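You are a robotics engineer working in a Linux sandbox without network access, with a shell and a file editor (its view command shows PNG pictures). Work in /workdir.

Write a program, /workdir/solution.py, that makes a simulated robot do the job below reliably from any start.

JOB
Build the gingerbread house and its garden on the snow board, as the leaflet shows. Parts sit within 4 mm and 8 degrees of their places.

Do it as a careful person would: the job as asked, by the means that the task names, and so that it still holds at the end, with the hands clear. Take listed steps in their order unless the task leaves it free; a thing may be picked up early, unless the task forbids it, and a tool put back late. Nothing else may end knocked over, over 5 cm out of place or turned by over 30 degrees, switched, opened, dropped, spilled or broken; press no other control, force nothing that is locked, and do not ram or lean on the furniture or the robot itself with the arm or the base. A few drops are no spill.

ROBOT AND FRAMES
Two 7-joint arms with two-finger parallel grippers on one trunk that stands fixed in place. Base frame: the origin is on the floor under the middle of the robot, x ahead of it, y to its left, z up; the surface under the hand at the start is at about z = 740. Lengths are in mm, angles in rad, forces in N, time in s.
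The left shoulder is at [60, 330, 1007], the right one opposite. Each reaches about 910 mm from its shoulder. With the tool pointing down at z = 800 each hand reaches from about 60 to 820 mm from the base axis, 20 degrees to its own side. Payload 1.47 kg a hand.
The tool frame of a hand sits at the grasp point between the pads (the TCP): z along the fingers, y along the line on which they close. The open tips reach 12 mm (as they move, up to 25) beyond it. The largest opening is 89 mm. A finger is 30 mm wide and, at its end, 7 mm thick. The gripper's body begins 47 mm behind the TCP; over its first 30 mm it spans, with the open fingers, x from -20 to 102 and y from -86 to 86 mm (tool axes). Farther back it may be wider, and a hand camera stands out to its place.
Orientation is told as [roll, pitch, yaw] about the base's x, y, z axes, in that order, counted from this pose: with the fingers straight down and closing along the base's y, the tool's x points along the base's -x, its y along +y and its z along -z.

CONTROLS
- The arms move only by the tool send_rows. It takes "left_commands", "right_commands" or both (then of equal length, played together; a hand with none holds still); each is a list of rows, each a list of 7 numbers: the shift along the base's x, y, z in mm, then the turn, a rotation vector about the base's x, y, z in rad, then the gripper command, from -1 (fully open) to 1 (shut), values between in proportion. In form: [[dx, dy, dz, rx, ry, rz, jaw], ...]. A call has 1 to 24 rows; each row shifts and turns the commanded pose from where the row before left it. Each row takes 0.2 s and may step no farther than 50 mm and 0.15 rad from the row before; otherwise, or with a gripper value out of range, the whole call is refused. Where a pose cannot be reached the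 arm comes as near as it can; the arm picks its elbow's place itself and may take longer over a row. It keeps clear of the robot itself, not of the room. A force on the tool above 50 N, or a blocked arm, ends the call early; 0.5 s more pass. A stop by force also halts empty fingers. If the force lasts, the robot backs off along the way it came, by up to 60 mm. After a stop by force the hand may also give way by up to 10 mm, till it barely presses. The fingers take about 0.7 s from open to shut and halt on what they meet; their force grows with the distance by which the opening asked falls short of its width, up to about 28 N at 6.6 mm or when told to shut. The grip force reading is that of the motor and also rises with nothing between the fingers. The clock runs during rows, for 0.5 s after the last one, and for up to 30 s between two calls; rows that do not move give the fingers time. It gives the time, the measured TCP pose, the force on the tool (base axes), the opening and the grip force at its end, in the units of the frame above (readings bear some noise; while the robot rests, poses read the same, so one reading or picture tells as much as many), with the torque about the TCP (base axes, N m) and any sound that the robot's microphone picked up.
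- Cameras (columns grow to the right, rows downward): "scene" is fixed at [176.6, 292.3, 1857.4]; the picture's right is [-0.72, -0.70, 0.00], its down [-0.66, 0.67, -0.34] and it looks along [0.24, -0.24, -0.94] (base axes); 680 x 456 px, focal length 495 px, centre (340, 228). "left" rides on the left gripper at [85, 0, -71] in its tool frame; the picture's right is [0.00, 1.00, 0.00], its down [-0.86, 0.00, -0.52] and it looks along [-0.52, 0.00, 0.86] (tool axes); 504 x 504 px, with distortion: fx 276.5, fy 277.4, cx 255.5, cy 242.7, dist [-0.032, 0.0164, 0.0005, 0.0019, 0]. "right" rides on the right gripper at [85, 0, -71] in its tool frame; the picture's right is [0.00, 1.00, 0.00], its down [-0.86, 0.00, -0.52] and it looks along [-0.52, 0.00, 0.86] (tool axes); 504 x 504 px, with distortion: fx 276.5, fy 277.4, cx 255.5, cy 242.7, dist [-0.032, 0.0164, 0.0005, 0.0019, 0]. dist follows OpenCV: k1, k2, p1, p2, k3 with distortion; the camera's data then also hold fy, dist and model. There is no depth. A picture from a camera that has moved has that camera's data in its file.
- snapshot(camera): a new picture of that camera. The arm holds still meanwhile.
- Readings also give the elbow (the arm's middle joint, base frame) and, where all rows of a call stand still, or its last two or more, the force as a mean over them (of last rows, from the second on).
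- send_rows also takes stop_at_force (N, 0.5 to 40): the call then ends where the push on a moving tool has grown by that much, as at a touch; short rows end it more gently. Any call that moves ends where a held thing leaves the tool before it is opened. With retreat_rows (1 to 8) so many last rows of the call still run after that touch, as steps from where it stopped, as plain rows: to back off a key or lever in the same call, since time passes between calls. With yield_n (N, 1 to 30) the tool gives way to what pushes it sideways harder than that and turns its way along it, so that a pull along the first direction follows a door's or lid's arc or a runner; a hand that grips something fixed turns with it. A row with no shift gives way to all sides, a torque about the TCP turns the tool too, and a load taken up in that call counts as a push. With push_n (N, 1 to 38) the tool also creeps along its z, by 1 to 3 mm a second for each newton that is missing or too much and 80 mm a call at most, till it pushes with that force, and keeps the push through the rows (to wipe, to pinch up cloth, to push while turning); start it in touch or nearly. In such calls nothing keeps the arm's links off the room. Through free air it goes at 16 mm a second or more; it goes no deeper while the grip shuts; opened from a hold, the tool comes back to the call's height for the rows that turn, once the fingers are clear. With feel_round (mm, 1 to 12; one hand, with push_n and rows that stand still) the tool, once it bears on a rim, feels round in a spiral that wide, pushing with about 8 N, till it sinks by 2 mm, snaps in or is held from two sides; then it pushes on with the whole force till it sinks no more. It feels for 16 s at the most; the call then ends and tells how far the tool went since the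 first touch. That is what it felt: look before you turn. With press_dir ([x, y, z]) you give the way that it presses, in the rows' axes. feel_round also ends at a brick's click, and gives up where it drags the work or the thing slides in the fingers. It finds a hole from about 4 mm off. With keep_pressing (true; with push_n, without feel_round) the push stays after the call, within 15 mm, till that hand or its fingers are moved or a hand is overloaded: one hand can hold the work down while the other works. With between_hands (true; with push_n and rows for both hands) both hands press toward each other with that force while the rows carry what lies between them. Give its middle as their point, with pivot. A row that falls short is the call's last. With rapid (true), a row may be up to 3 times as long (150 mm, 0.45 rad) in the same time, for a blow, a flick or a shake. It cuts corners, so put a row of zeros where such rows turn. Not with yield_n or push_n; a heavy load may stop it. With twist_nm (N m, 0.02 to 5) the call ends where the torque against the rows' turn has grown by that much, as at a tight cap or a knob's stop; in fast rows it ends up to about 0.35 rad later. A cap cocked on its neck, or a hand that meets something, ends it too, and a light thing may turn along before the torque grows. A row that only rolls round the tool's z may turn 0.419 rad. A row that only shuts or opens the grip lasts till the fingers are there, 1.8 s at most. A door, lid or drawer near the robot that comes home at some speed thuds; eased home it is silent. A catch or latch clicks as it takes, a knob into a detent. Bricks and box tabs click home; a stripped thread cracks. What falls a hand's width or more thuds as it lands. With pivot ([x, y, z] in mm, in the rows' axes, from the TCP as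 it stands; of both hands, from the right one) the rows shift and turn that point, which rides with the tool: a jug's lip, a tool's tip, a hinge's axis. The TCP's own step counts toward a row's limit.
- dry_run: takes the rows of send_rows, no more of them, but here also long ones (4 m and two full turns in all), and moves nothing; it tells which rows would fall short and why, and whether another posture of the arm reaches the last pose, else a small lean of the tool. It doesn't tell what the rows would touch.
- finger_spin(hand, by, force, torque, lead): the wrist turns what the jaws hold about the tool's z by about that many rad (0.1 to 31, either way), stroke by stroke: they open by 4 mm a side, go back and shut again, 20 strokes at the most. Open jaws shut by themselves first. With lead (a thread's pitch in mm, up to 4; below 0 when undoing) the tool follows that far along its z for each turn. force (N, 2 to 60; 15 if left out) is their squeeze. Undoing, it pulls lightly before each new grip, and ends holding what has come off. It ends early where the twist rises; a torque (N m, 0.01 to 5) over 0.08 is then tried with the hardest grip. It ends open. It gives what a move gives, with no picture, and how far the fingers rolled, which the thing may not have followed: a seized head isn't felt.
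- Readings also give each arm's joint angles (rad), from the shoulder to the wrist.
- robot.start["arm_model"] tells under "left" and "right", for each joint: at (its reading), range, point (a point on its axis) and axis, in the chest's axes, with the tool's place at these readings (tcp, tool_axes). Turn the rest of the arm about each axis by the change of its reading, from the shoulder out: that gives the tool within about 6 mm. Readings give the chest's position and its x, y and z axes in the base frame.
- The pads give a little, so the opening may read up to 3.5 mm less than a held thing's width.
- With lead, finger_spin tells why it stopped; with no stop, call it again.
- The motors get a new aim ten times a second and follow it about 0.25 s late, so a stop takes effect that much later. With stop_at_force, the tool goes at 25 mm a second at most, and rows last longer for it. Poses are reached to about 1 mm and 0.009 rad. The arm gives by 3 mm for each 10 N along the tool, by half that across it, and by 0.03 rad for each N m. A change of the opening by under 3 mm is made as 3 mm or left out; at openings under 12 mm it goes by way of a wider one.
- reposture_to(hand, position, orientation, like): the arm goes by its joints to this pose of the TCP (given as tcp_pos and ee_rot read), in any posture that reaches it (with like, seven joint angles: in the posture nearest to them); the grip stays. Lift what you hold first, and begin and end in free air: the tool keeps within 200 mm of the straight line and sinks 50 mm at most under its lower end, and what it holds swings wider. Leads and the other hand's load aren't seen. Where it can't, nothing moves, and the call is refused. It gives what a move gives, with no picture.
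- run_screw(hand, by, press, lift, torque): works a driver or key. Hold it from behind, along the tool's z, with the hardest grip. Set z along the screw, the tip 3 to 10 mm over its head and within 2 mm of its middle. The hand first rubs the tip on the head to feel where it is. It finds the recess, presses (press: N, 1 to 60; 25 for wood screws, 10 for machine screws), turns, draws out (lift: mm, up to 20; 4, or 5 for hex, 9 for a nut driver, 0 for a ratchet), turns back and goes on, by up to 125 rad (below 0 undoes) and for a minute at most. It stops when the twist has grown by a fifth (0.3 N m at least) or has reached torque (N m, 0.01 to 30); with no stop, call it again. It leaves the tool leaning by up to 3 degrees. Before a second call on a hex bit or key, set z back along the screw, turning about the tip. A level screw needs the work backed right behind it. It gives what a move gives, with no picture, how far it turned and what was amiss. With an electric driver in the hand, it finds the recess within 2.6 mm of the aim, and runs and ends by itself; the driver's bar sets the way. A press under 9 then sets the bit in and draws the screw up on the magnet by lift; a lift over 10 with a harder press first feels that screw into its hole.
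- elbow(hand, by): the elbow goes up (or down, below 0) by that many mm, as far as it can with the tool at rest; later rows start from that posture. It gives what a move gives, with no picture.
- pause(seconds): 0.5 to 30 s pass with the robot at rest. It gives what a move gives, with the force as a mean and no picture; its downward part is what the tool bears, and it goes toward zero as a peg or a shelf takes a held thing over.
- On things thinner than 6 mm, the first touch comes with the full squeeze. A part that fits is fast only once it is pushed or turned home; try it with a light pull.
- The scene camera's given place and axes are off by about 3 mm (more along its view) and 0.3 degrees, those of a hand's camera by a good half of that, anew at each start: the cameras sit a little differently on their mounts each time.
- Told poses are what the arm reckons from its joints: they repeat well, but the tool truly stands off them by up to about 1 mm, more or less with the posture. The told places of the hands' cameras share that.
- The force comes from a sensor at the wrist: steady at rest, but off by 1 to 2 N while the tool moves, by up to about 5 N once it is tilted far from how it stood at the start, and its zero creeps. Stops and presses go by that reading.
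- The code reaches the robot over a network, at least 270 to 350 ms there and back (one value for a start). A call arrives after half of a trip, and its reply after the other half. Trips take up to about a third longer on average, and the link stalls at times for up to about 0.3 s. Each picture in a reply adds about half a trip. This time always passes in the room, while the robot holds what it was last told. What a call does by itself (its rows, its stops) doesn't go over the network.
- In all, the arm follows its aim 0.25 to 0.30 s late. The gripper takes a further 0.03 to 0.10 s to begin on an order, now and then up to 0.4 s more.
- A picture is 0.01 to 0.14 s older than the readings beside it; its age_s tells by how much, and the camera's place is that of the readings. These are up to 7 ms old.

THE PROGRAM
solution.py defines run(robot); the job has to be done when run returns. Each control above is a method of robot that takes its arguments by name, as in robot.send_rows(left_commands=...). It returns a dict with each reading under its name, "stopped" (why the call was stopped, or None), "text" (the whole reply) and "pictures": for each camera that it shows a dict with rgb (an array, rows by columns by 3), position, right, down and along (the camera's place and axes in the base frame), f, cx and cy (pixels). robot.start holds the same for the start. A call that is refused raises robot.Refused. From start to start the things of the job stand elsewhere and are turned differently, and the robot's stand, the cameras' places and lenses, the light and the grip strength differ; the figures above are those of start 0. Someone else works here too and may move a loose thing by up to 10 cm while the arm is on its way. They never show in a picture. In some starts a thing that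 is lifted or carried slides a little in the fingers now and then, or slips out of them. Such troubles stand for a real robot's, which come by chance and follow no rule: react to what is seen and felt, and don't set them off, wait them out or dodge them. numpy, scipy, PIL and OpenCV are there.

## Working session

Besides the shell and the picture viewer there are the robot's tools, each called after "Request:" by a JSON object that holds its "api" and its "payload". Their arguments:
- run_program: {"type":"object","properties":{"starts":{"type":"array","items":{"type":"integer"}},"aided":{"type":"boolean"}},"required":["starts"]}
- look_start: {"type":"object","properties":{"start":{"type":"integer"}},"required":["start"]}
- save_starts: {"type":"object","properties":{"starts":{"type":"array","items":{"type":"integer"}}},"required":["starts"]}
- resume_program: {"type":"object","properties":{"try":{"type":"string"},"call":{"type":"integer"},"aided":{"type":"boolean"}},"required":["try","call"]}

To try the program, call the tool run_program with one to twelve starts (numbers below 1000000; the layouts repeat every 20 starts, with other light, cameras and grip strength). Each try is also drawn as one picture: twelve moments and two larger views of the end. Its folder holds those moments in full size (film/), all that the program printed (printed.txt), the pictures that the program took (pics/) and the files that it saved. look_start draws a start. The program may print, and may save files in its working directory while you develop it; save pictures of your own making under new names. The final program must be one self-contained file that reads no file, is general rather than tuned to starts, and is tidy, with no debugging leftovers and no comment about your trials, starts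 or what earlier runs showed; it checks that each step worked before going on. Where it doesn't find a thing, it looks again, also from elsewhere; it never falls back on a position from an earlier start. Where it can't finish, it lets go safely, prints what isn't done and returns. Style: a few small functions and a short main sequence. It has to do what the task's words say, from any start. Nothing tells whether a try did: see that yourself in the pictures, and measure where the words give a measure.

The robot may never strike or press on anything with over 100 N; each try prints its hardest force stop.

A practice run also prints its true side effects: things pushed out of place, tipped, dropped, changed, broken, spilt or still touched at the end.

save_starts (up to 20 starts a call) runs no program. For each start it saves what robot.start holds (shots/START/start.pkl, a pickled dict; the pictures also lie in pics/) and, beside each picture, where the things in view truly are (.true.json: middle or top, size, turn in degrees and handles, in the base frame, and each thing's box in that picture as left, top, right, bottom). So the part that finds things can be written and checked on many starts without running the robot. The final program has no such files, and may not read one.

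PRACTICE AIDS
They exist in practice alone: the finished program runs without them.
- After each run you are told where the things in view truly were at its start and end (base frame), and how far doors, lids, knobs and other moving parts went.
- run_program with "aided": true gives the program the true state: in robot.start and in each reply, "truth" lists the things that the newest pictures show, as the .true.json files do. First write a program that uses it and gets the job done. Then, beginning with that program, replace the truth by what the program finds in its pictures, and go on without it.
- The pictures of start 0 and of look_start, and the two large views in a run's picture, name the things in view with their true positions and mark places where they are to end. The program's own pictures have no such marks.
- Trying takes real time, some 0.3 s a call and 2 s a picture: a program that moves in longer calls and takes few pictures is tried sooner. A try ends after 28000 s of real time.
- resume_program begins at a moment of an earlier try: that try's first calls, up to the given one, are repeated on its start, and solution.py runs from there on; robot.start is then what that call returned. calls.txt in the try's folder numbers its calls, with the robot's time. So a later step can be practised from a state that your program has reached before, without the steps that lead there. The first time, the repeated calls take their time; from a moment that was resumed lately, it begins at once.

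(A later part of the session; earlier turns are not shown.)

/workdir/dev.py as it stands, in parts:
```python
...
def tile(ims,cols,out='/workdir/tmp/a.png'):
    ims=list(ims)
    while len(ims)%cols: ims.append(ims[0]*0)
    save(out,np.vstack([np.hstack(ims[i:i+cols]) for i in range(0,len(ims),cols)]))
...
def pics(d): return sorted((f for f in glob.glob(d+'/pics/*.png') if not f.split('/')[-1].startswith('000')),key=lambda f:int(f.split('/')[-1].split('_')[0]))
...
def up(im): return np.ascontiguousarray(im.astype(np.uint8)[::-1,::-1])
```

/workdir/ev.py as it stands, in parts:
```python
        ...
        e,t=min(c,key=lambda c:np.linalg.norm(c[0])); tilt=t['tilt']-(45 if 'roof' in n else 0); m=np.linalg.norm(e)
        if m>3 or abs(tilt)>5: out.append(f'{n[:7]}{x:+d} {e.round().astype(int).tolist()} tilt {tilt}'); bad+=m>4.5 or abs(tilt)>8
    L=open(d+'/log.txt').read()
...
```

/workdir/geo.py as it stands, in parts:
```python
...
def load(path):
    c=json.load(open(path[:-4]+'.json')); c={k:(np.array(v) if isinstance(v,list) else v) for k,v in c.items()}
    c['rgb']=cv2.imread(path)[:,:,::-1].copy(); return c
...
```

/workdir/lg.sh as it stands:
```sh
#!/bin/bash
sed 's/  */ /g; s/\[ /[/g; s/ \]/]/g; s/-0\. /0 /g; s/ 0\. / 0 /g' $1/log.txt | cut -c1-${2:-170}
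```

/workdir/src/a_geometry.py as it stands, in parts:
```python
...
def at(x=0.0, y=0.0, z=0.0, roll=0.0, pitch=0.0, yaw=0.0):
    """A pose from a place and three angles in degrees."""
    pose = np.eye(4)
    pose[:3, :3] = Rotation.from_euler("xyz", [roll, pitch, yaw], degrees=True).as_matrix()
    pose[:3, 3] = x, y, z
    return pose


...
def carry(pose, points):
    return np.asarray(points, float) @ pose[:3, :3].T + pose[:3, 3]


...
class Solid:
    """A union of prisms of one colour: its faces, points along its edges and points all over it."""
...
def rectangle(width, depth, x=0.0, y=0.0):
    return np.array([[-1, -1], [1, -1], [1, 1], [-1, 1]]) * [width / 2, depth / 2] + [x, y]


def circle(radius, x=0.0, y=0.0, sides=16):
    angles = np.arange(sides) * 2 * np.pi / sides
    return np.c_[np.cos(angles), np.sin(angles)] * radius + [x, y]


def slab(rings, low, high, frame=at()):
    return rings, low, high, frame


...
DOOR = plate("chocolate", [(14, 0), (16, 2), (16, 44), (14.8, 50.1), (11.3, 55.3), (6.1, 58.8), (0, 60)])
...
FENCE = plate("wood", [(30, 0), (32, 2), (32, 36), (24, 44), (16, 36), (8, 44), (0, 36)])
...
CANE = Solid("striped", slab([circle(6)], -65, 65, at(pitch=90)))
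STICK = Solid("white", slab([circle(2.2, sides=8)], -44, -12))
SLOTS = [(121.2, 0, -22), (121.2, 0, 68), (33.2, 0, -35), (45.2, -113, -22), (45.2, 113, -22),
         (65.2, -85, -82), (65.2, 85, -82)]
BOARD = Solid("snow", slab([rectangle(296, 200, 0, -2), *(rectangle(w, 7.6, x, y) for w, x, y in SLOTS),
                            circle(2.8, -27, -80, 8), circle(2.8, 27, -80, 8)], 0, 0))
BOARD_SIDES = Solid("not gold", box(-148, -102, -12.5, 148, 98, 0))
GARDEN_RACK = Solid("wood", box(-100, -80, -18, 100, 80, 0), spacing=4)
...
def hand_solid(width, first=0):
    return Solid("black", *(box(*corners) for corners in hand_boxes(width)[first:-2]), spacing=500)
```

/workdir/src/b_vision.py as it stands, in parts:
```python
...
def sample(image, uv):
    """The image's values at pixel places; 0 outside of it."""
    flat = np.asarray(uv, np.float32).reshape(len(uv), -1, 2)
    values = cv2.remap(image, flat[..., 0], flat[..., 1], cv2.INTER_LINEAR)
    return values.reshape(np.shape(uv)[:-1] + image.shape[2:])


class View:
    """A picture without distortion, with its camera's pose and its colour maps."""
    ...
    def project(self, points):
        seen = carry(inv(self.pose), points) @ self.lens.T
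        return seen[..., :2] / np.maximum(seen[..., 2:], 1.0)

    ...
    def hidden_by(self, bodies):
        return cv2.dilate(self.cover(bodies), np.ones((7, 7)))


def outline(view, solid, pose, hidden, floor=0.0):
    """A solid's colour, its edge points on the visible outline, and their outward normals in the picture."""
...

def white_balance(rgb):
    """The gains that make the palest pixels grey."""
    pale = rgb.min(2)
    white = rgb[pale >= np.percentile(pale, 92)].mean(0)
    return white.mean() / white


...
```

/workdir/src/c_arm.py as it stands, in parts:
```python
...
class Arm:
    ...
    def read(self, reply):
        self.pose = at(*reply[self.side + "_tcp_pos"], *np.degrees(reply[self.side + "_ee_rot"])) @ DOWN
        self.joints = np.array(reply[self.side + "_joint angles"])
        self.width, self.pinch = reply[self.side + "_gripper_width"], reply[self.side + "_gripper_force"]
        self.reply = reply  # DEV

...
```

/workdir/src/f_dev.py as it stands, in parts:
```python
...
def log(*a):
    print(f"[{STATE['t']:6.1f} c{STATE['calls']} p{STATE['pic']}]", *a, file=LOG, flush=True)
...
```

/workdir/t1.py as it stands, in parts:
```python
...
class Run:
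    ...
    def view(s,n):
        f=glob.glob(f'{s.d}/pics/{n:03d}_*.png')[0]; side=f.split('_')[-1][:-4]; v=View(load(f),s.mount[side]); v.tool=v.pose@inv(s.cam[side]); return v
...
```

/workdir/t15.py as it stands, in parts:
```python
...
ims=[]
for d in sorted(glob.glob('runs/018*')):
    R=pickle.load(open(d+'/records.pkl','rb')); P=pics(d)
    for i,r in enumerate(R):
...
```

Request:
{"api": "run_program", "payload": {"starts": [100,101,103,104,105,107], "aided": true}}

```text
start 100: the program ran to its end; ended at 182 s after 104 calls; force stops 0; side effects: none; picture: runs/019_start100/film.png
truly, at the start (base frame, mm): snow board middle [415.0, 99.0, 750.0], turned -92.0 degrees; gable wall middle [566.0, 405.0, 814.0], turned -92.0 degrees; gable wall middle [604.0, 403.0, 814.0], turned -92.0 degrees; chocolate door panel middle [465.0, -135.0, 777.0], turned -90.0 degrees; lower tree piece middle [424.0, -240.0, 774.0], turned -90.0 degrees; lower tree piece middle [464.0, -240.0, 774.0], turned -90.0 degrees; biscuit fence middle [505.0, -135.0, 769.0], turned -90.0 degrees; biscuit fence middle [545.0, -136.0, 769.0], turned -90.0 degrees; side wall middle [490.0, 407.0, 777.0], turned -92.0 degrees; roof panel middle [347.0, 465.0, 751.0], turned -115.0 degrees; upper tree piece middle [504.0, -240.0, 781.0], turned -90.0 degrees; side wall middle [528.0, 406.0, 777.0], turned -92.0 degrees; roof panel middle [317.0, -147.0, 751.0], turned -86.0 degrees; upper tree piece middle [544.0, -241.0, 781.0], turned -90.0 degrees; red lollipop middle [578.0, -44.0, 748.0], turned -138.0 degrees; yellow lollipop middle [260.0, 78.0, 748.0], turned -23.0 degrees
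truly, at the end (base frame, mm): snow board middle [415.0, 99.0, 750.0], turned -92.0 degrees; gable wall middle [566.0, 405.0, 814.0], turned -92.0 degrees; gable wall middle [604.0, 403.0, 814.0], turned -92.0 degrees; chocolate door panel middle [465.0, -135.0, 777.0], turned -90.0 degrees; lower tree piece middle [424.0, -240.0, 774.0], turned -90.0 degrees; lower tree piece middle [464.0, -240.0, 774.0], turned -90.0 degrees; biscuit fence middle [505.0, -135.0, 769.0], turned -90.0 degrees; biscuit fence middle [545.0, -136.0, 769.0], turned -90.0 degrees; side wall middle [490.0, 407.0, 777.0], turned -92.0 degrees; roof panel middle [347.0, 465.0, 751.0], turned -115.0 degrees; upper tree piece middle [504.0, -240.0, 781.0], turned -90.0 degrees; side wall middle [528.0, 406.0, 777.0], turned -92.0 degrees; roof panel middle [316.0, -147.0, 751.0], turned -86.0 degrees; upper tree piece middle [544.0, -241.0, 781.0], turned -90.0 degrees; red lollipop middle [578.0, -44.0, 748.0], turned -138.0 degrees; yellow lollipop middle [259.0, 78.0, 748.0], turned -23.0 degrees
roof panel 7.5 [(17.2, 4.7), (17.2, 9.9)]
candy stick 14 [(11.5, 12.5), (11.5, 12.9)]
red lollipop 9 [(21.6, 5.4), (21.2, 7.6), (20.7, 12.2)]
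yellow lollipop 15 [(21.2, 12.6), (21.2, 16.0)]

start 101: the program ran to its end; ended at 186 s after 109 calls; force stops 0; side effects: none; picture: runs/019_start101/film.png
truly, at the start (base frame, mm): snow board middle [426.0, -66.0, 750.0], turned -84.0 degrees; gable wall middle [579.0, 218.0, 814.0], turned -82.0 degrees; gable wall middle [617.0, 223.0, 814.0], turned -82.0 degrees; chocolate door panel middle [520.0, -290.0, 777.0], turned -90.0 degrees; lower tree piece middle [480.0, -395.0, 774.0], turned -90.0 degrees; lower tree piece middle [520.0, -395.0, 774.0], turned -90.0 degrees; biscuit fence middle [560.0, -290.0, 769.0], turned -90.0 degrees; biscuit fence middle [600.0, -290.0, 769.0], turned -90.0 degrees; side wall middle [504.0, 207.0, 777.0], turned -82.0 degrees; roof panel middle [371.0, 254.0, 751.0], turned 174.0 degrees; upper tree piece middle [560.0, -395.0, 781.0], turned -90.0 degrees; side wall middle [541.0, 212.0, 777.0], turned -82.0 degrees; roof panel middle [374.0, -452.0, 751.0], turned 106.0 degrees; upper tree piece middle [600.0, -395.0, 781.0], turned -90.0 degrees; red lollipop middle [694.0, -195.0, 748.0], turned -12.0 degrees; yellow lollipop middle [692.0, -373.0, 748.0], turned 13.0 degrees
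truly, at the end (base frame, mm): snow board middle [426.0, -66.0, 750.0], turned -84.0 degrees; gable wall middle [579.0, 218.0, 814.0], turned -82.0 degrees; gable wall middle [617.0, 223.0, 814.0], turned -82.0 degrees; chocolate door panel middle [520.0, -290.0, 777.0], turned -90.0 degrees; lower tree piece middle [480.0, -395.0, 774.0], turned -90.0 degrees; lower tree piece middle [520.0, -395.0, 774.0], turned -90.0 degrees; biscuit fence middle [560.0, -290.0, 769.0], turned -90.0 degrees; biscuit fence middle [600.0, -290.0, 769.0], turned -90.0 degrees; side wall middle [504.0, 207.0, 777.0], turned -82.0 degrees; roof panel middle [371.0, 254.0, 751.0], turned 174.0 degrees; upper tree piece middle [560.0, -395.0, 781.0], turned -90.0 degrees; side wall middle [541.0, 212.0, 777.0], turned -82.0 degrees; roof panel middle [375.0, -452.0, 751.0], turned 106.0 degrees; upper tree piece middle [600.0, -395.0, 781.0], turned -90.0 degrees; red lollipop middle [694.0, -194.0, 748.0], turned -13.0 degrees; yellow lollipop middle [693.0, -373.0, 748.0], turned 14.0 degrees
roof panel 14 [(17.2, 7.0), (16.8, 10.4), (16.8, 12.2)]
candy stick 23 [(11.6, 13.2), (11.6, 18.7), (11.6, 17.0)]
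red lollipop 13 [(21.1, 7.7), (21.1, 9.9), (21.1, 13.4)]
yellow lollipop 22 [(20.9, 12.8), (20.9, 13.7), (20.0, 15.0)]

start 103: the program ran to its end; ended at 176 s after 105 calls; force stops 0; side effects: none; picture: runs/019_start103/film.png
truly, at the start (base frame, mm): snow board middle [506.0, -10.0, 750.0], turned -83.0 degrees; gable wall middle [659.0, 292.0, 814.0], turned -127.0 degrees; gable wall middle [690.0, 269.0, 814.0], turned -127.0 degrees; chocolate door panel middle [570.0, -240.0, 777.0], turned -90.0 degrees; lower tree piece middle [530.0, -345.0, 774.0], turned -90.0 degrees; lower tree piece middle [570.0, -345.0, 774.0], turned -90.0 degrees; biscuit fence middle [610.0, -240.0, 769.0], turned -90.0 degrees; biscuit fence middle [650.0, -240.0, 769.0], turned -90.0 degrees; side wall middle [599.0, 338.0, 777.0], turned -127.0 degrees; roof panel middle [434.0, 263.0, 751.0], turned -85.0 degrees; upper tree piece middle [610.0, -345.0, 781.0], turned -90.0 degrees; side wall middle [629.0, 315.0, 777.0], turned -127.0 degrees; roof panel middle [437.0, -293.0, 751.0], turned 83.0 degrees; upper tree piece middle [650.0, -345.0, 781.0], turned -90.0 degrees; red lollipop middle [334.0, -165.0, 748.0], turned -97.0 degrees; yellow lollipop middle [728.0, -259.0, 748.0], turned -22.0 degrees
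truly, at the end (base frame, mm): snow board middle [506.0, -10.0, 750.0], turned -83.0 degrees; gable wall middle [659.0, 292.0, 814.0], turned -127.0 degrees; gable wall middle [690.0, 269.0, 814.0], turned -127.0 degrees; chocolate door panel middle [570.0, -240.0, 777.0], turned -90.0 degrees; lower tree piece middle [530.0, -345.0, 774.0], turned -90.0 degrees; lower tree piece middle [570.0, -345.0, 774.0], turned -90.0 degrees; biscuit fence middle [610.0, -240.0, 769.0], turned -90.0 degrees; biscuit fence middle [650.0, -240.0, 769.0], turned -90.0 degrees; side wall middle [599.0, 338.0, 777.0], turned -127.0 degrees; roof panel middle [433.0, 263.0, 751.0], turned -85.0 degrees; upper tree piece middle [610.0, -345.0, 781.0], turned -90.0 degrees; side wall middle [629.0, 315.0, 777.0], turned -127.0 degrees; roof panel middle [437.0, -293.0, 751.0], turned 83.0 degrees; red lollipop middle [334.0, -164.0, 748.0], turned -98.0 degrees; yellow lollipop middle [729.0, -259.0, 748.0], turned -21.0 degrees; candy stick middle [703.0, 75.0, 758.0], turned -151.0 degrees
roof panel 10 [(17.2, 5.3), (17.2, 7.6), (17.2, 10.2)]
candy stick 18 [(11.9, 12.3), (11.9, 13.4), (11.6, 18.3)]
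red lollipop 11 [(21.4, 7.1), (21.4, 8.4), (21.1, 10.3)]
yellow lollipop 18 [(21.1, 9.8), (21.1, 12.9), (21.1, 13.3)]

start 104: the program ran to its end; ended at 207 s after 119 calls; force stops 0; side effects: none; picture: runs/019_start104/film.png
truly, at the start (base frame, mm): snow board middle [467.0, 92.0, 750.0], turned -84.0 degrees; gable wall middle [600.0, 401.0, 814.0], turned -107.0 degrees; gable wall middle [636.0, 390.0, 814.0], turned -107.0 degrees; chocolate door panel middle [569.0, -147.0, 777.0], turned -90.0 degrees; lower tree piece middle [529.0, -252.0, 774.0], turned -90.0 degrees; lower tree piece middle [569.0, -252.0, 774.0], turned -90.0 degrees; biscuit fence middle [609.0, -147.0, 769.0], turned -90.0 degrees; biscuit fence middle [649.0, -147.0, 769.0], turned -90.0 degrees; side wall middle [527.0, 423.0, 777.0], turned -107.0 degrees; roof panel middle [389.0, 431.0, 751.0], turned -118.0 degrees; upper tree piece middle [609.0, -252.0, 781.0], turned -90.0 degrees; side wall middle [564.0, 412.0, 777.0], turned -107.0 degrees; roof panel middle [387.0, -257.0, 751.0], turned -4.0 degrees; upper tree piece middle [649.0, -252.0, 781.0], turned -90.0 degrees; red lollipop middle [299.0, 137.0, 748.0], turned 3.0 degrees; yellow lollipop middle [312.0, -18.0, 748.0], turned -9.0 degrees
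truly, at the end (base frame, mm): snow board middle [467.0, 92.0, 750.0], turned -84.0 degrees; gable wall middle [600.0, 401.0, 814.0], turned -107.0 degrees; gable wall middle [636.0, 390.0, 814.0], turned -107.0 degrees; chocolate door panel middle [569.0, -147.0, 777.0], turned -90.0 degrees; lower tree piece middle [529.0, -252.0, 774.0], turned -90.0 degrees; lower tree piece middle [569.0, -252.0, 774.0], turned -90.0 degrees; biscuit fence middle [609.0, -147.0, 769.0], turned -90.0 degrees; biscuit fence middle [649.0, -147.0, 769.0], turned -90.0 degrees; side wall middle [527.0, 423.0, 777.0], turned -107.0 degrees; roof panel middle [389.0, 431.0, 751.0], turned -118.0 degrees; upper tree piece middle [609.0, -252.0, 781.0], turned -90.0 degrees; side wall middle [564.0, 412.0, 777.0], turned -107.0 degrees; roof panel middle [387.0, -258.0, 751.0], turned -4.0 degrees; upper tree piece middle [649.0, -252.0, 781.0], turned -90.0 degrees; red lollipop middle [299.0, 137.0, 748.0], turned 3.0 degrees; yellow lollipop middle [309.0, -17.0, 748.0], turned -10.0 degrees
roof panel 7.5 [(17.6, 4.3), (17.2, 6.3), (17.2, 8.4)]
candy stick 14 [(12.0, 10.2), (12.0, 10.5), (12.0, 11.7)]
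red lollipop 9 [(21.6, 5.9), (21.6, 7.0), (21.2, 8.8)]
yellow lollipop 15 [(21.2, 7.7), (21.2, 9.3), (21.2, 11.9)]

start 105: the program ran to its end; ended at 179 s after 104 calls; force stops 0; side effects: none; picture: runs/019_start105/film.png
truly, at the start (base frame, mm): snow board middle [483.0, 38.0, 750.0], turned -90.0 degrees; gable wall middle [620.0, 319.0, 814.0], turned -76.0 degrees; gable wall middle [657.0, 328.0, 814.0], turned -76.0 degrees; chocolate door panel middle [523.0, -221.0, 777.0], turned -66.0 degrees; lower tree piece middle [530.0, -333.0, 774.0], turned -66.0 degrees; lower tree piece middle [566.0, -316.0, 774.0], turned -66.0 degrees; biscuit fence middle [559.0, -204.0, 769.0], turned -66.0 degrees; biscuit fence middle [596.0, -187.0, 769.0], turned -66.0 degrees; side wall middle [546.0, 300.0, 777.0], turned -76.0 degrees; roof panel middle [334.0, 447.0, 751.0], turned -80.0 degrees; upper tree piece middle [603.0, -300.0, 781.0], turned -66.0 degrees; side wall middle [583.0, 309.0, 777.0], turned -76.0 degrees; roof panel middle [356.0, -323.0, 751.0], turned -10.0 degrees; upper tree piece middle [639.0, -283.0, 781.0], turned -66.0 degrees; red lollipop middle [337.0, -69.0, 748.0], turned -14.0 degrees; yellow lollipop middle [323.0, 197.0, 748.0], turned -41.0 degrees
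truly, at the end (base frame, mm): snow board middle [483.0, 38.0, 750.0], turned -90.0 degrees; gable wall middle [620.0, 319.0, 814.0], turned -76.0 degrees; gable wall middle [657.0, 328.0, 814.0], turned -76.0 degrees; chocolate door panel middle [523.0, -221.0, 777.0], turned -66.0 degrees; lower tree piece middle [530.0, -333.0, 774.0], turned -66.0 degrees; lower tree piece middle [566.0, -316.0, 774.0], turned -66.0 degrees; biscuit fence middle [559.0, -204.0, 769.0], turned -66.0 degrees; biscuit fence middle [596.0, -187.0, 769.0], turned -66.0 degrees; side wall middle [546.0, 300.0, 777.0], turned -76.0 degrees; roof panel middle [334.0, 447.0, 751.0], turned -80.0 degrees; upper tree piece middle [603.0, -300.0, 781.0], turned -66.0 degrees; side wall middle [583.0, 309.0, 777.0], turned -76.0 degrees; roof panel middle [356.0, -323.0, 751.0], turned -10.0 degrees; upper tree piece middle [639.0, -283.0, 781.0], turned -66.0 degrees; red lollipop middle [336.0, -69.0, 748.0], turned -14.0 degrees; yellow lollipop middle [322.0, 197.0, 748.0], turned -42.0 degrees
roof panel 7.5 [(17.2, 7.2)]
candy stick 14 [(12.0, 12.1), (11.5, 12.8)]
red lollipop 9 [(20.0, 7.1), (20.0, 7.9), (20.0, 9.6)]
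yellow lollipop 15 [(21.2, 10.3), (21.2, 13.3), (20.8, 15.2)]

start 107: the program ran to its end; ended at 178 s after 100 calls; force stops 0; side effects: none; picture: runs/019_start107/film.png
truly, at the start (base frame, mm): snow board middle [431.0, 6.0, 750.0], turned -89.0 degrees; gable wall middle [562.0, 299.0, 814.0], turned -75.0 degrees; gable wall middle [599.0, 308.0, 814.0], turned -75.0 degrees; chocolate door panel middle [430.0, -228.0, 777.0], turned -90.0 degrees; lower tree piece middle [390.0, -332.0, 774.0], turned -90.0 degrees; lower tree piece middle [430.0, -333.0, 774.0], turned -90.0 degrees; biscuit fence middle [470.0, -228.0, 769.0], turned -90.0 degrees; biscuit fence middle [510.0, -228.0, 769.0], turned -90.0 degrees; side wall middle [489.0, 280.0, 777.0], turned -75.0 degrees; roof panel middle [344.0, 319.0, 751.0], turned -150.0 degrees; upper tree piece middle [470.0, -333.0, 781.0], turned -90.0 degrees; side wall middle [525.0, 289.0, 777.0], turned -75.0 degrees; roof panel middle [299.0, -252.0, 751.0], turned -93.0 degrees; upper tree piece middle [510.0, -333.0, 781.0], turned -90.0 degrees; red lollipop middle [280.0, -128.0, 748.0], turned -137.0 degrees; yellow lollipop middle [573.0, -463.0, 748.0], turned 105.0 degrees
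truly, at the end (base frame, mm): snow board middle [431.0, 6.0, 750.0], turned -89.0 degrees; gable wall middle [562.0, 299.0, 814.0], turned -75.0 degrees; gable wall middle [599.0, 308.0, 814.0], turned -75.0 degrees; chocolate door panel middle [430.0, -228.0, 777.0], turned -90.0 degrees; lower tree piece middle [390.0, -332.0, 774.0], turned -90.0 degrees; lower tree piece middle [430.0, -333.0, 774.0], turned -90.0 degrees; biscuit fence middle [470.0, -228.0, 769.0], turned -90.0 degrees; biscuit fence middle [510.0, -228.0, 769.0], turned -90.0 degrees; side wall middle [489.0, 280.0, 777.0], turned -75.0 degrees; roof panel middle [344.0, 319.0, 751.0], turned -150.0 degrees; upper tree piece middle [470.0, -333.0, 781.0], turned -90.0 degrees; side wall middle [525.0, 289.0, 777.0], turned -75.0 degrees; roof panel middle [299.0, -252.0, 751.0], turned -93.0 degrees; upper tree piece middle [510.0, -333.0, 781.0], turned -90.0 degrees; red lollipop middle [279.0, -129.0, 748.0], turned -137.0 degrees; yellow lollipop middle [573.0, -464.0, 748.0], turned 104.0 degrees
roof panel 14 [(17.2, 11.5), (16.8, 14.4)]
candy stick 23 [(11.5, 18.3), (11.5, 22.8)]
red lollipop 13 [(20.7, 9.3), (20.7, 13.1)]
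yellow lollipop 22 [(21.2, 15.2), (21.2, 16.9), (20.7, 21.3)]
```

```bash
cd /workdir; ./lg.sh runs/018_start101 130 | awk '/== door/{p=1} p' | grep -v "snow board" | head -24; python3 - <<'E'
from dev import *
ims=[]
for d in sorted(glob.glob('runs/018*')):
    R=pickle.load(open(d+'/records.pkl','rb')); P=pics(d); n=0
    for i,r in enumerate(R):
        if r['name'] in('door','fence') and i and R[i-1]['name']=='snow board' and r['tool'][2,3]<830 and n<4:
            n+=1; v=View(load(P[r['pic']-1])); v.pose=r['view']
            u,w=v.project(carry(r['prior'],[[0,0,0]]))[0].round().astype(int)
            im=cv2.resize(up(v.rgb[w-80:w+80,u-100:u+100]),None,fx=1.6,fy=1.6,interpolation=cv2.INTER_CUBIC)
            cv2.putText(im,d[-3:]+' '+str(r['pic']),(5,20),0,.6,(255,0,0),2); ims.append(im)
tile(ims,4)
E
```

```text
[278.9 c149 p18] == door
[278.9 c149 p18] plan door: right cost 1.76 grip [0 17.5 46.6 0 -25. -90.] goal [0. -35. -12. 0 0. 180.]
[296.0 c157 p19] fit garden rack d [-3. -1. -0.2 0.1 0.1 0.3] share 0.77 n 407 
[296.0 c157 p19] fit door d [0.1 -0.1 -0.2 0 0. 0.] share 0.96 n 75 true: [0.8 0.1 0.5] yaw 0 tilt 0/0
[304.6 c162 p19] grip 0.8 width 31.6 force 11.1
[307.1 c164 p19] grip 1.5 width 31.6 force 14.0
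[320.8 c170 p20] hand door pinch 13.6 width 31.6 true: [-0.1 1. 1.4] yaw -0 tilt 11/11
[330.9 c175 p21] gauge [-0.5 -7. -1.9] F [-1.5 -0.7 2.1] true: [0.4 1.1 1.5] yaw -0 tilt 10/11
[330.9 c175 p21] fit door d [0.1 2.1 -0.1 -1.2 0.1 0.2] share 0.45 n 56 true: [0. 1.1 -0.3] yaw -0 tilt 10/11
[335.5 c177 p21] dip [0. 0.] at [0.3 0.2 -0.7] F [-1.5 -0.7 2.5]
[339.5 c179 p21] dip [0. -1.] at [0.1 -0.8 -0.8] F [0.5 -0.3 0.3]
[343.6 c181 p21] dip [0. 1.5] at [-1. 2.6 -1.8] F [-1.2 -0.9 2.5]
[347.5 c183 p21] dip [0. 1.5] at [0.1 1.5 -1.3] F [-0.3 -0.7 0.]
[350.7 c185 p21] dip [0. -2.] at [-0.3 -2.2 1.4] F [-0.4 0.1 -0.8]
[354.3 c187 p21] dip [-0.5 0.5] at [-0.7 0.9 0.4] F [0. 0 -0.6]
[358.3 c189 p21] dip [0. -1.] at [-0.7 0.1 -0.1] F [-0.6 -0.3 1.5]
[367.0 c194 p22] gauge [-0.5 -7.5 -0.1] F [-0.7 -0.2 1.1] true: [0. 1.9 -0.3] yaw 1 tilt 14/11
[367.0 c194 p22] fit door d [0 0.1 0 0.1 -0.1 -0.] share 0.33 n 61 true: [0. 1.9 -0.4] yaw 1 tilt 14/11
[371.7 c196 p22] dip [0. 0.] at [0.1 0.7 -0.1] F [-0.3 0 -0.2]
[375.6 c198 p22] dip [0. -1.] at [0.1 0.9 -0.9] F [-0.3 -0.7 2.1]
[379.6 c200 p22] dip [0. -1.] at [-0.4 -1.6 -1.4] F [-0.4 -0.1 -0.4]
[383.7 c202 p22] dip [0. -0.5] at [0.1 1. -1.] F [-0.2 0.1 -0.3]
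[387.9 c204 p22] dip [0. -0.5] at [0.4 0.2 -1.7] F [-0.7 -0.8 1.9]
[392.2 c206 p22] dip [0. -0.5] at [0.6 0.7 -1.9] F [-0.5 0.1 -0.7]
```

View /workdir/tmp/a.png

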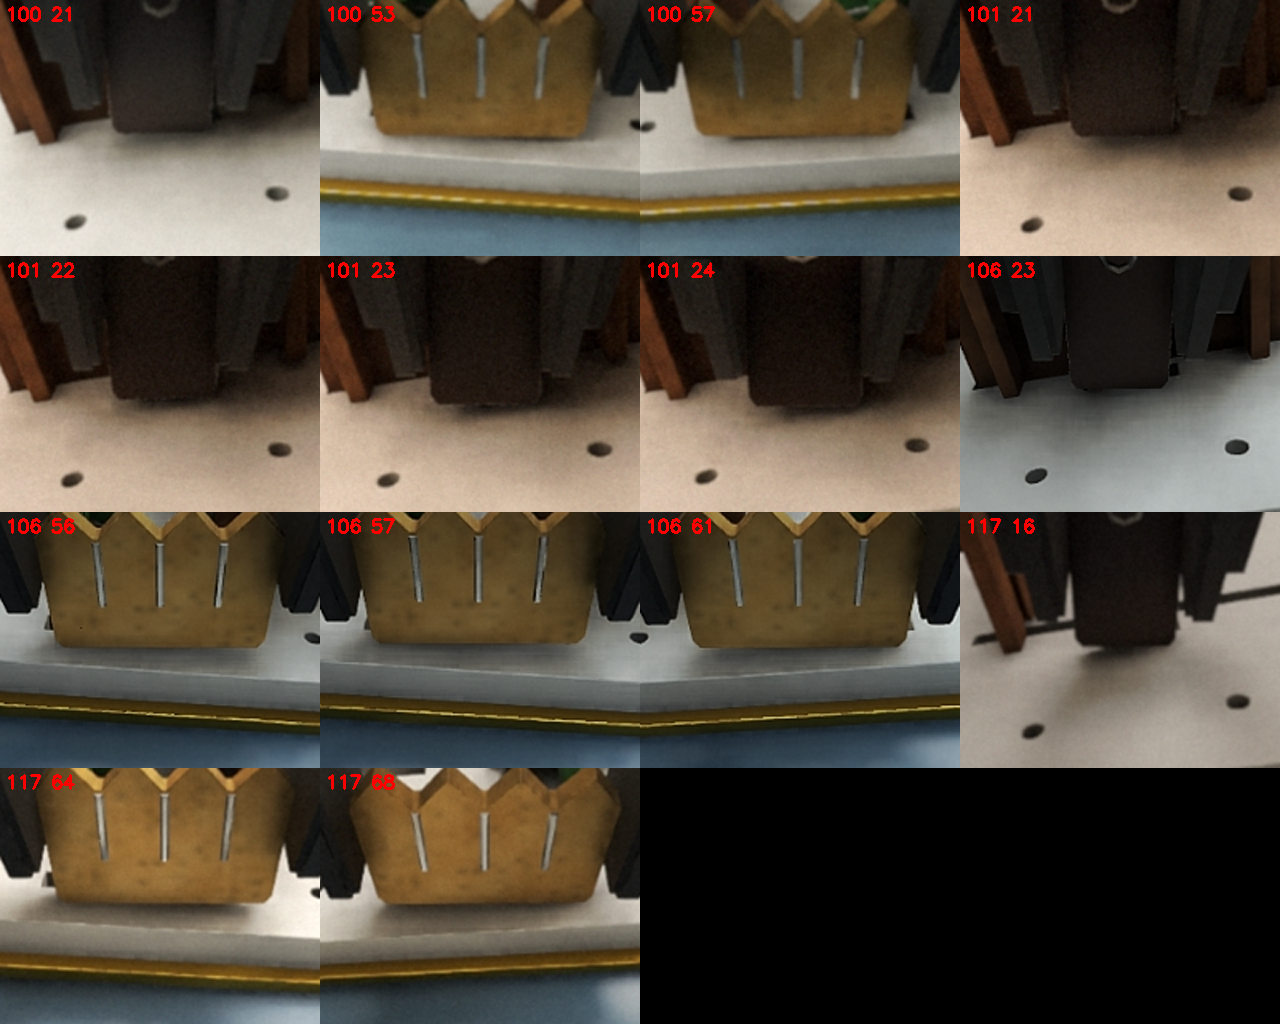

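```bash
cd /workdir && sed 's/if m>3 or abs(tilt)>5/if n in("side wall","upper tree piece","gable wall","roof panel","lower tree piece")/; s/e.round().astype(int).tolist()} tilt {tilt}/e.round(1)[:2].tolist()} {tilt}/; s/n\[:7\]/n[:2]/' ev.py > tmp/ev2.py && python3 tmp/ev2.py 017; python3 tmp/ev2.py 018; cat t4.py
```

```text
017_start100 OK  1561.4 s fails 4 thuds 0 | ga+0 [-1.4, -1.0] 0; ga+0 [-0.3, -0.0] 0; si+43 [-0.9, 0.5] 0; si-43 [-0.9, -0.5] 0; ro+44 [-0.9, 1.5] 0; ro-44 [0.1, 0.5] 0; lo-113 [-0.3, -2.0] 0; lo+113 [-0.3, 0.9] 0; up-113 [-1.3, -2.0] 0; up+113 [0.7, 1.0] 0
017_start101 BAD 1528.1 s fails 4 thuds 0 | ga+0 [-0.7, -0.5] 0; ga+0 [-0.1, -0.1] 0; si+43 [-1.2, -0.2] 0; si-43 [-0.7, -0.3] 0; ro+44 [-1.0, 1.6] 0; ro-44 [0.3, -0.3] 0; lo-113 [225.5, 0.1] 0; lo+113 [-0.5, 0.1] 0; up-113 [-1.5, 1.9] 0; up+113 [-0.6, -0.9] 0
runs/017_start106 no end
runs/017_start117 no end
018_start100 OK  1804.9 s fails 6 thuds 0 | ga+0 [-0.4, -1.0] 0; ga+0 [-0.3, -0.0] 0; si+43 [-0.8, -0.5] 0; si-43 [-0.9, -0.5] 0; ro+44 [-0.8, -0.5] 0; ro-44 [0.1, 0.5] 0; lo-113 [-0.3, -1.0] 0; lo+113 [-0.2, -0.1] 0; up-113 [-1.3, -1.0] 0; up+113 [-0.3, 0.9] 0
018_start101 OK  1641.4 s fails 5 thuds 0 | ga+0 [0.3, -0.6] 0; ga+0 [1.0, 0.8] 0; si+43 [-0.1, 0.7] 0; si-43 [-0.7, -0.3] 0; ro+44 [-0.1, 0.5] 0; ro-44 [0.3, -0.3] 0; lo-113 [-0.6, 0.8] 0; lo+113 [0.5, 0.0] 0; up-113 [-0.5, 1.8] 0; up+113 [-0.6, -0.9] 0
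018_start106 OK  1071.4 s fails 0 thuds 0 | ga+0 [0.2, 0.7] 0; ga+0 [0.8, -0.1] 0; si+43 [0.9, 0.4] 0; si-43 [0.1, 0.3] 0; ro+44 [0.0, -0.6] 0; ro-44 [1.1, 0.3] 0; lo-113 [-0.2, -1.0] 0; lo+113 [0.7, 1.6] 0; up-113 [0.8, -0.8] 0; up+113 [2.5, 2.9] 0
018_start117 BAD 1852.7 s fails 18 thuds 0 | ga+0 [0.4, 3.2] 3; ga+0 [0.4, 93.2] 3; si+43 [-84.8, 1.7] 0; si-43 [1.2, 1.7] 0; ro+44 [-127.4, 42.5] 11; ro-44 [-39.4, 42.5] 11; lo-113 [-0.1, 0.8] 0; lo+113 [-0.4, -0.9] 0; up-113 [0.9, 0.7] 0; up+113 [0.5, -2.0] 0
from dev import *
for n in map(int,sys.argv[1:]) if len(sys.argv)>1 else range(20):
    B=Builder(Fake(n)); t=time.time()
    try: true_scene(n,B.scene)
    except Exception as e: print(n,'layout incomplete',repr(e)); continue
    roofs=[p for p in B.scene.parts if p.solids[0] is ROOF]
    if (roofs[0].middle[1] > roofs[1].middle[1]) != (B.scene.board.pose[1, 0] < 0): roofs[0].goals, roofs[1].goals = roofs[1].goals, roofs[0].goals
    out=[]; board=B.scene.board.pose
    for p in B.scene.parts:
        seats=[Seat(p,B.scene.board,g) for g in p.goals]
        c,arm,grip,goal=B.plan(p,p.pose,p.grips,seats)
        if p.solids[0] is ROOF: B.free_spots.append(p.middle[:2])
        if arm: out.append(f'{arm.side[0].upper()}{p.grips.index(grip)}:{c:.1f}')
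        else: out.append('FAIL-'+p.name); goal=seats[0]
        if STICK in p.solids and c>4:
            places = [at(*spot, yaw=yaw) @ LYING for spot in B.free_spots for yaw in range(0, 360, 45)]
            costs = [B.plan(p, place, p.grips[:1], seats[::2])[0] for place in places]
            goals = [Seat(p,None,place) for place, cost in zip(places, costs) if cost < min(costs) + 1]
            gs=ball_grips((0, 25, -25, 180, 155, 205), (0, 20, -20))
            c2,a2,g2,_=B.plan(p,p.pose,gs,goals)
            out.append(f'(turn {min(costs):.1f} n{len(goals)} {c2:.1f})')
        p.put(board@goal.goal,B.scene.board)
    print(n,vec(B.scene.board.pose)[[0,1,5]],' '.join(out),round(time.time()-t),flush=True)
```

View /workdir/start0/pics/000_scene.png

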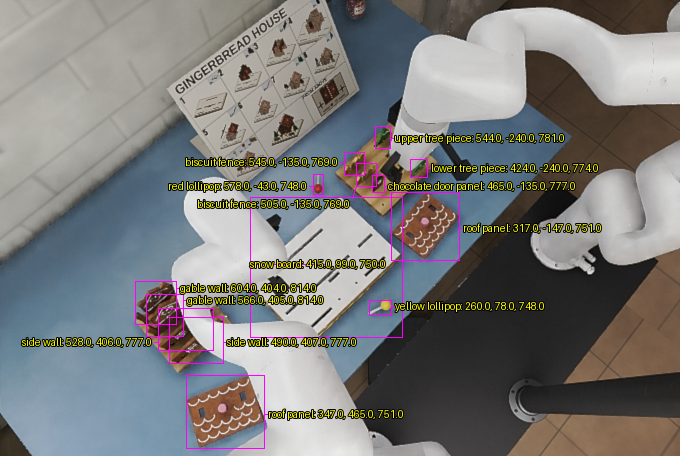

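```bash
cd /workdir && mkdir -p old && cp -r src old/src_018 && python3 - <<'E'
import re
def sub(f,a,b):
    s=open(f).read(); assert s.count(a)==1,(f,a,s.count(a)); open(f,'w').write(s.replace(a,b))
f='src/a_geometry.py'
sub(f,'''STICK = Solid("white", slab([circle(2.2, sides=8)], -44, -12))
SLOTS = [(121.2, 0, -22), (121.2, 0, 68), (33.2, 0, -35), (45.2, -113, -22), (45.2, 113, -22),
         (65.2, -85, -82), (65.2, 85, -82)]
BOARD = Solid("snow", slab([rectangle(296, 200, 0, -2), *(rectangle(w, 7.6, x, y) for w, x, y in SLOTS),
                            circle(2.8, -27, -80, 8), circle(2.8, 27, -80, 8)], 0, 0))
''','''STICK = Solid("white", slab([circle(2.5)], -44, -12))
HOLE = Solid("black", slab([circle(3.3)], 0, 0))
CUTS = [circle(3.3, -27, -80, 8), circle(3.3, 27, -80, 8),
        *(rectangle(length, 7.6, x, y) for length, x, y in [(121.2, 0, -22), (121.2, 0, 68), (33.2, 0, -35), (45.2, -113, -22),
                                                            (45.2, 113, -22), (65.2, -85, -82), (65.2, 85, -82)])]
OPENINGS = Solid("black", slab(CUTS, 0, 0))
BOARD = Solid("snow", slab([rectangle(296, 200, 0, -2), *CUTS], 0, 0))
''')
f='src/b_vision.py'
sub(f,'''def white_balance(rgb):''','''def foot_shift(view, solid, pose, shifts, hidden):
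    """Which of the shifts puts a solid's lowest edges on a dark thing's edges on snow, and how clear they are."""
    _, points, normals = outline(view, solid, pose, view.hidden_by([view.hand]))
    heights = points[:, 2] - carry(pose, solid.points)[:, 2].min()
    low, upright = heights < 15, np.abs(normals[:, 0]) > 0.8
    if not (low & ~upright).any():
        return np.zeros(3), 0.0
    uv, normals, upright = view.project(points[low] + shifts[:, None] * (1 - heights[low, None] / 44)), normals[low], upright[low]
    light = np.log(cv2.GaussianBlur(view.rgb[..., 2], (0, 0), 0.6) + 8)
    rise = np.tanh(2 * (sample(light, uv + 1.2 * normals) - sample(light, uv - 1.2 * normals))) * (1 - sample(hidden, uv))
    clarity = rise[:, ~upright].mean(1).clip(0) * (np.abs(rise[:, upright]).sum(1) + 0.01) / (upright.sum() + 0.01)
    spread = (shifts ** 2).sum(1)
    index = np.argmax(clarity / (1 + spread / spread.max() * 2))
    foot_shift.uv = uv[index]  # DEV
    return shifts[index], np.sqrt(clarity[index])


def white_balance(rgb):''')
E
cat > t15.py <<'E'
from dev import *
ims=[]
def grid(rx,ry): return np.mgrid[-rx:rx+.1:0.2,-ry:ry+.1:0.2,0:1].reshape(3,-1).T
for d in sorted(glob.glob('runs/018*')):
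    R=pickle.load(open(d+'/records.pkl','rb')); P=pics(d)
    for i,r in enumerate(R):
        lol='lolli' in r['name']
        if (lol and 795<r['prior'][2,3]<815) or (r['name'] in('door','fence') and R[i-1]['name']=='snow board' and r['tool'][2,3]<830):
            if lol!=(sys.argv[1]=='l'): continue
            b=R[i-1]; v=View(load(P[r['pic']-1])); v.pose=r['view']; v.hand=hand_solid({'door':32,'fence':64}.get(r['name'],22)),r['tool']
            B=b['pose']; hid=v.hidden_by([(OPENINGS,B)])*(not lol)
            solid={'door':DOOR,'fence':FENCE}.get(r['name'],STICK)
            u,w=v.project(carry(r['prior'],[[0,0,-44*lol]]))[0].round().astype(int)
            t=time.time(); s,c=foot_shift(v,solid,r['prior'],grid(10*lol,10)@B[:3,:3].T,hid); a=foot_shift.uv; hs,hc=np.zeros(3),0
            if lol: hs,hc=foot_shift(v,HOLE,B@at(-27 if 'red' in r['name'] else 27,-80),grid(2.4,2.4),0*hid); a=np.r_[a,foot_shift.uv]
            print(d[-3:],r['pic'],r['name'][:5],(B[:3,:3].T@s).round(1)[:2],round(c,2),(B[:3,:3].T@hs).round(1)[:2],round(hc,2),round(time.time()-t,2))
            k=22 if lol else 70
            im=v.rgb[w-22:w+23,u-k:u+k+1]; g=np.percentile(im,90); im=(im/g*220).clip(0,255); z=5 if lol else 3
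            im=cv2.resize(up(im),None,fx=z,fy=z,interpolation=cv2.INTER_CUBIC)
            for x,y in a[::2]: cv2.circle(im,(int((u+k-x+.5)*z),int((w+22-y+.5)*z)),1,(0,255,0),-1)
            cv2.putText(im,d[-3:]+' '+str(r['pic']),(5,20),0,.6,(255,0,0),2); ims.append(im)
tile(ims,8 if sys.argv[1]=='l' else 3); print(len(ims))
E
python3 t15.py l; python3 t15.py p; for s in 100 101 106 117; do ./lg.sh runs/018_start$s 130 | awk '/== /{p=($0~/door|fence/)} p' | grep "gauge\|fit door\|fit fence\|push" | grep -B2 push | cut -c1-90; done
```

```text
100 62 red l [-1.6  0. ] 0.68 [-0.4 -0.2] 0.73 0.04
100 63 red l [-0.2 -2. ] 0.69 [-0.   0.4] 0.64 0.03
100 64 red l [-0.4 -2.8] 0.66 [-0.   0.4] 0.73 0.04
100 65 red l [ 0.2 -3.8] 0.73 [-0.4  0.6] 0.67 0.04
100 68 red l [-2.4  0.2] 0.69 [0.2 0.2] 0.75 0.04
100 69 red l [-2.2 -1.6] 0.67 [-0.   0.2] 0.82 0.04
100 70 red l [-2.4 -3. ] 0.62 [-0.   0.4] 0.85 0.04
100 71 red l [-2.8 -5.4] 0.64 [-0.   0.4] 0.82 0.04
100 74 yello [ 0.8 -0.6] 0.31 [0.4 0.2] 0.47 0.04
100 75 yello [-0.4 -2.2] 0.35 [-0.4  0.8] 0.56 0.04
100 76 yello [-1.4  8.6] 0.42 [-0.   0.6] 0.49 0.04
100 77 yello [-1.4  8.8] 0.35 [-0.   0.2] 0.54 0.04
100 80 yello [1.4 3.6] 0.33 [0.2 0. ] 0.51 0.04
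100 81 yello [2.2 2. ] 0.32 [-0.4  0.4] 0.55 0.04
101 84 red l [3.8 0.2] 0.34 [ 0.2 -0.4] 0.6 0.04
101 89 yello [-0.2 -0.4] 0.49 [0.2 0.4] 0.56 0.04
106 65 red l [2.8 0.8] 0.91 [0.2 0. ] 0.94 0.04
106 69 yello [-1.   6.6] 0.5 [0.3 0.4] 0.89 0.04
117 73 red l [ 3.2 -1.6] 0.58 [0.2 0.2] 0.57 0.04
117 74 red l [ 4.2 -2. ] 0.5 [0.  0.2] 0.55 0.04
117 75 red l [ 4.6 -3. ] 0.55 [-0.2  0. ] 0.53 0.04
117 76 red l [ 8.2 -4. ] 0.48 [-0.2  0. ] 0.54 0.05
117 79 red l [1.8 0.8] 0.53 [ 0. -0.] 0.61 0.04
117 80 red l [3.6 1. ] 0.55 [ 0.2 -0. ] 0.5 0.04
117 81 red l [4.2 0.8] 0.59 [0.2 0.2] 0.46 0.04
117 82 red l [ 7.8 -1. ] 0.49 [0.2 0.4] 0.42 0.04
117 85 yello [ 1.4 -0.6] 0.83 [0.5 0.8] 0.65 0.04
117 86 yello [2.4 0.2] 0.75 [0.4 0.6] 0.68 0.04
117 87 yello [5.  0.4] 0.77 [-0.2 -0.6] 0.61 0.04
117 88 yello [7.6 0.4] 0.67 [0.3 0.8] 0.61 0.05
117 91 yello [1.  0.2] 0.79 [0.6 0.5] 0.66 0.05
31
100 21 door [-0.  -1.6] 0.11 [0. 0.] 0 0.0
100 53 fence [ 0.  -2.4] 0.39 [0. 0.] 0 0.0
100 57 fence [ 0.  -1.4] 0.45 [0. 0.] 0 0.0
101 21 door [ 0. -8.] 0.18 [0. 0.] 0 0.0
101 22 door [ 0.  -8.2] 0.18 [0. 0.] 0 0.0
101 23 door [ 0.  -8.4] 0.17 [0. 0.] 0 0.0
101 24 door [  0. -10.] 0.15 [0. 0.] 0 0.0
101 76 fence [0. 0.] 0.34 [0. 0.] 0 0.0
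101 80 fence [ 0.  -1.4] 0.34 [0. 0.] 0 0.0
106 23 door [-0. -1.] 0.22 [0. 0.] 0 0.0
106 56 fence [ 0.  -1.2] 0.49 [0. 0.] 0 0.0
106 57 fence [-0.   0.4] 0.37 [0. 0.] 0 0.0
106 61 fence [ 0.  -1.2] 0.46 [0. 0.] 0 0.0
117 16 door [-0.  -3.2] 0.27 [0. 0.] 0 0.0
117 64 fence [ 0.  -2.8] 0.36 [0. 0.] 0 0.01
117 68 fence [ 0. -2.] 0.32 [0. 0.] 0 0.0
16
[325.7 c159 p21] gauge [-0.3 -7.8 0.1] F [0.1 0.8 0.5] true: [0.2 0.3 -0.4] yaw 1 tilt 11/
[325.7 c159 p21] fit door d [0 0.8 0 -0.7 0 0.2] share 0.46 n 54 true: [0.2 0.3 -0.4] yaw 
[339.2 c164 p21] push [-1. -0.1 0.5 0 0.2 -0.3] F [-0.4 0.7 0.9]
--
[815.1 c412 p53] gauge [-0.5 -7.8 4.6] F [1. 0 -0.9] true: [0. 1.1 -4.6] yaw -0 tilt 5/6
[815.1 c412 p53] fit fence d [-0.2 1.7 -0.2 0.4 -0.4 0.] share 0.69 n 80 true: [-0.4 1.1 -
[828.1 c417 p53] push [0.8 0.1 0.3 -0.1 0 0.] F [0.9 -0.2 -0.5]
--
[880.5 c444 p57] gauge [-1. -6.8 6.3] F [1. 0.3 -0.5] true: [-0.2 1. -6.4] yaw -0 tilt 5/5
[880.5 c444 p57] fit fence d [0.1 1.4 0 0.5 0.1 -0.1] share 0.74 n 82 true: [0.4 1. -0.2] 
[893.7 c449 p57] push [-1.1 0.4 0 0.2 0.1 0.3] F [1.2 0.6 -0.3]
[1318.6 c702 p76] gauge [0. -7.9 -0.6] F [-1.4 0 -0.2] true: [0.4 -0.5 -1.1] yaw -0 tilt 5
[1318.6 c702 p76] fit fence d [0 0 -0.1 -1.7 -0.2 -0.2] share 0.81 n 80 true: [0.5 -0.5 -1
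[1334.5 c709 p76] push [0.8 -0.3 0.8 0.4 0 -0.2] F [-1.1 -0.5 -0.7]
--
[1385.8 c736 p80] gauge [-0.2 -6.4 -0.1] F [-1.1 -0.6 -0.8] true: [0.5 0.4 -0.4] yaw -0 ti
[1385.8 c736 p80] fit fence d [0. 0.4 0 -1.2 0 0.1] share 0.67 n 78 true: [0.5 0.4 -0.5] y
[1398.0 c741 p80] push [-1.1 0.2 0.2 0.2 -0.1 -0.1] F [-0.2 0.2 -1.]
[326.4 c175 p23] gauge [0.2 -8.4 1.8] F [-0.4 0.4 -0.4] true: [-0.6 -0.4 -1.3] yaw -0 tilt
[326.4 c175 p23] fit door d [0. 0.7 0 -0.3 0 0.1] share 0.70 n 54 true: [-0.3 -0.4 0.5] ya
[350.9 c186 p23] push [-1.1 0.9 0.1 0 -0.3 -0.3] F [-0.8 -0.1 0.5]
--
[787.9 c431 p56] gauge [0.7 -8.2 3.] F [0. 0.6 -0.5] true: [-0.3 -0.4 -2.4] yaw -0 tilt 5/
[787.9 c431 p56] fit fence d [-0.2 0.4 -0.1 -0.3 -0.2 -0.] share 0.92 n 74 true: [-0.6 -0.
[826.0 c448 p56] push [5.6 3.8 8.9 0.4 -0.5 0.] F [-0.1 0.2 -0.1]
[827.3 c449 p56] push [5.6 4. 8.4 0.4 -0.5 0.] F [-0.3 0.2 0.5]
[837.4 c454 p57] gauge [0.6 -7.9 -3.8] F [-0.3 0.2 0.2] true: [-0.6 -0.7 5.] yaw -0 tilt 5
[837.4 c454 p57] fit fence d [0.3 -1.1 0.1 -0.7 0.2 -0.1] share 0.89 n 71 true: [-0.2 -0.7
[853.3 c461 p57] push [0.7 -0.7 0.2 0.5 -0.3 -0.2] F [0.4 0 -0.3]
--
[894.7 c486 p61] gauge [0.7 -7.5 -1.8] F [0.3 0.4 -0.1] true: [-0.8 -0.2 1.3] yaw -0 tilt 
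[894.7 c486 p61] fit fence d [0.1 0.6 -0.1 -2.3 0.2 0.2] share 0.86 n 73 true: [-1. -0.2 -
[915.3 c495 p61] push [-1.1 -1.4 0 -0.5 -0.1 0.1] F [0.6 0.3 0.6]
[274.9 c136 p16] gauge [-0.1 -8.5 0.3] F [0.2 0 0.] true: [0.2 -0.9 0.6] yaw 0 tilt 10/11
[274.9 c136 p16] fit door d [0. -1.8 0.1 -0.7 0.4 -0.1] share 0.31 n 52 true: [0.1 -0.9 0.
[299.9 c147 p16] push [-1.9 2.3 0.3 0 0 0.] F [0.8 0 0.7]
--
[988.6 c520 p64] gauge [0.8 -7.1 -0.4] F [1. -0.3 1.] true: [1.1 -0.7 0.2] yaw -1 tilt 5/5
[988.6 c520 p64] fit fence d [-0.4 0.1 -0.3 -0.1 -0.5 0.] share 0.82 n 72 true: [1.2 -0.7 
[1001.0 c525 p64] push [0.8 -0.9 0.2 0.1 -0.1 0.1] F [1.1 -0.3 1.3]
--
[1043.1 c550 p68] gauge [1.1 -7.8 -0.5] F [1.1 0 1.] true: [0.5 -0.4 0.6] yaw 0 tilt 5/5
[1043.1 c550 p68] fit fence d [-0.3 0.6 0.1 -1.1 -0.2 0.1] share 0.66 n 71 true: [0.5 -0.4
[1055.5 c555 p68] push [0.4 0.4 0.5 0.1 -0.5 0.2] F [0.9 -0.8 1.9]
```

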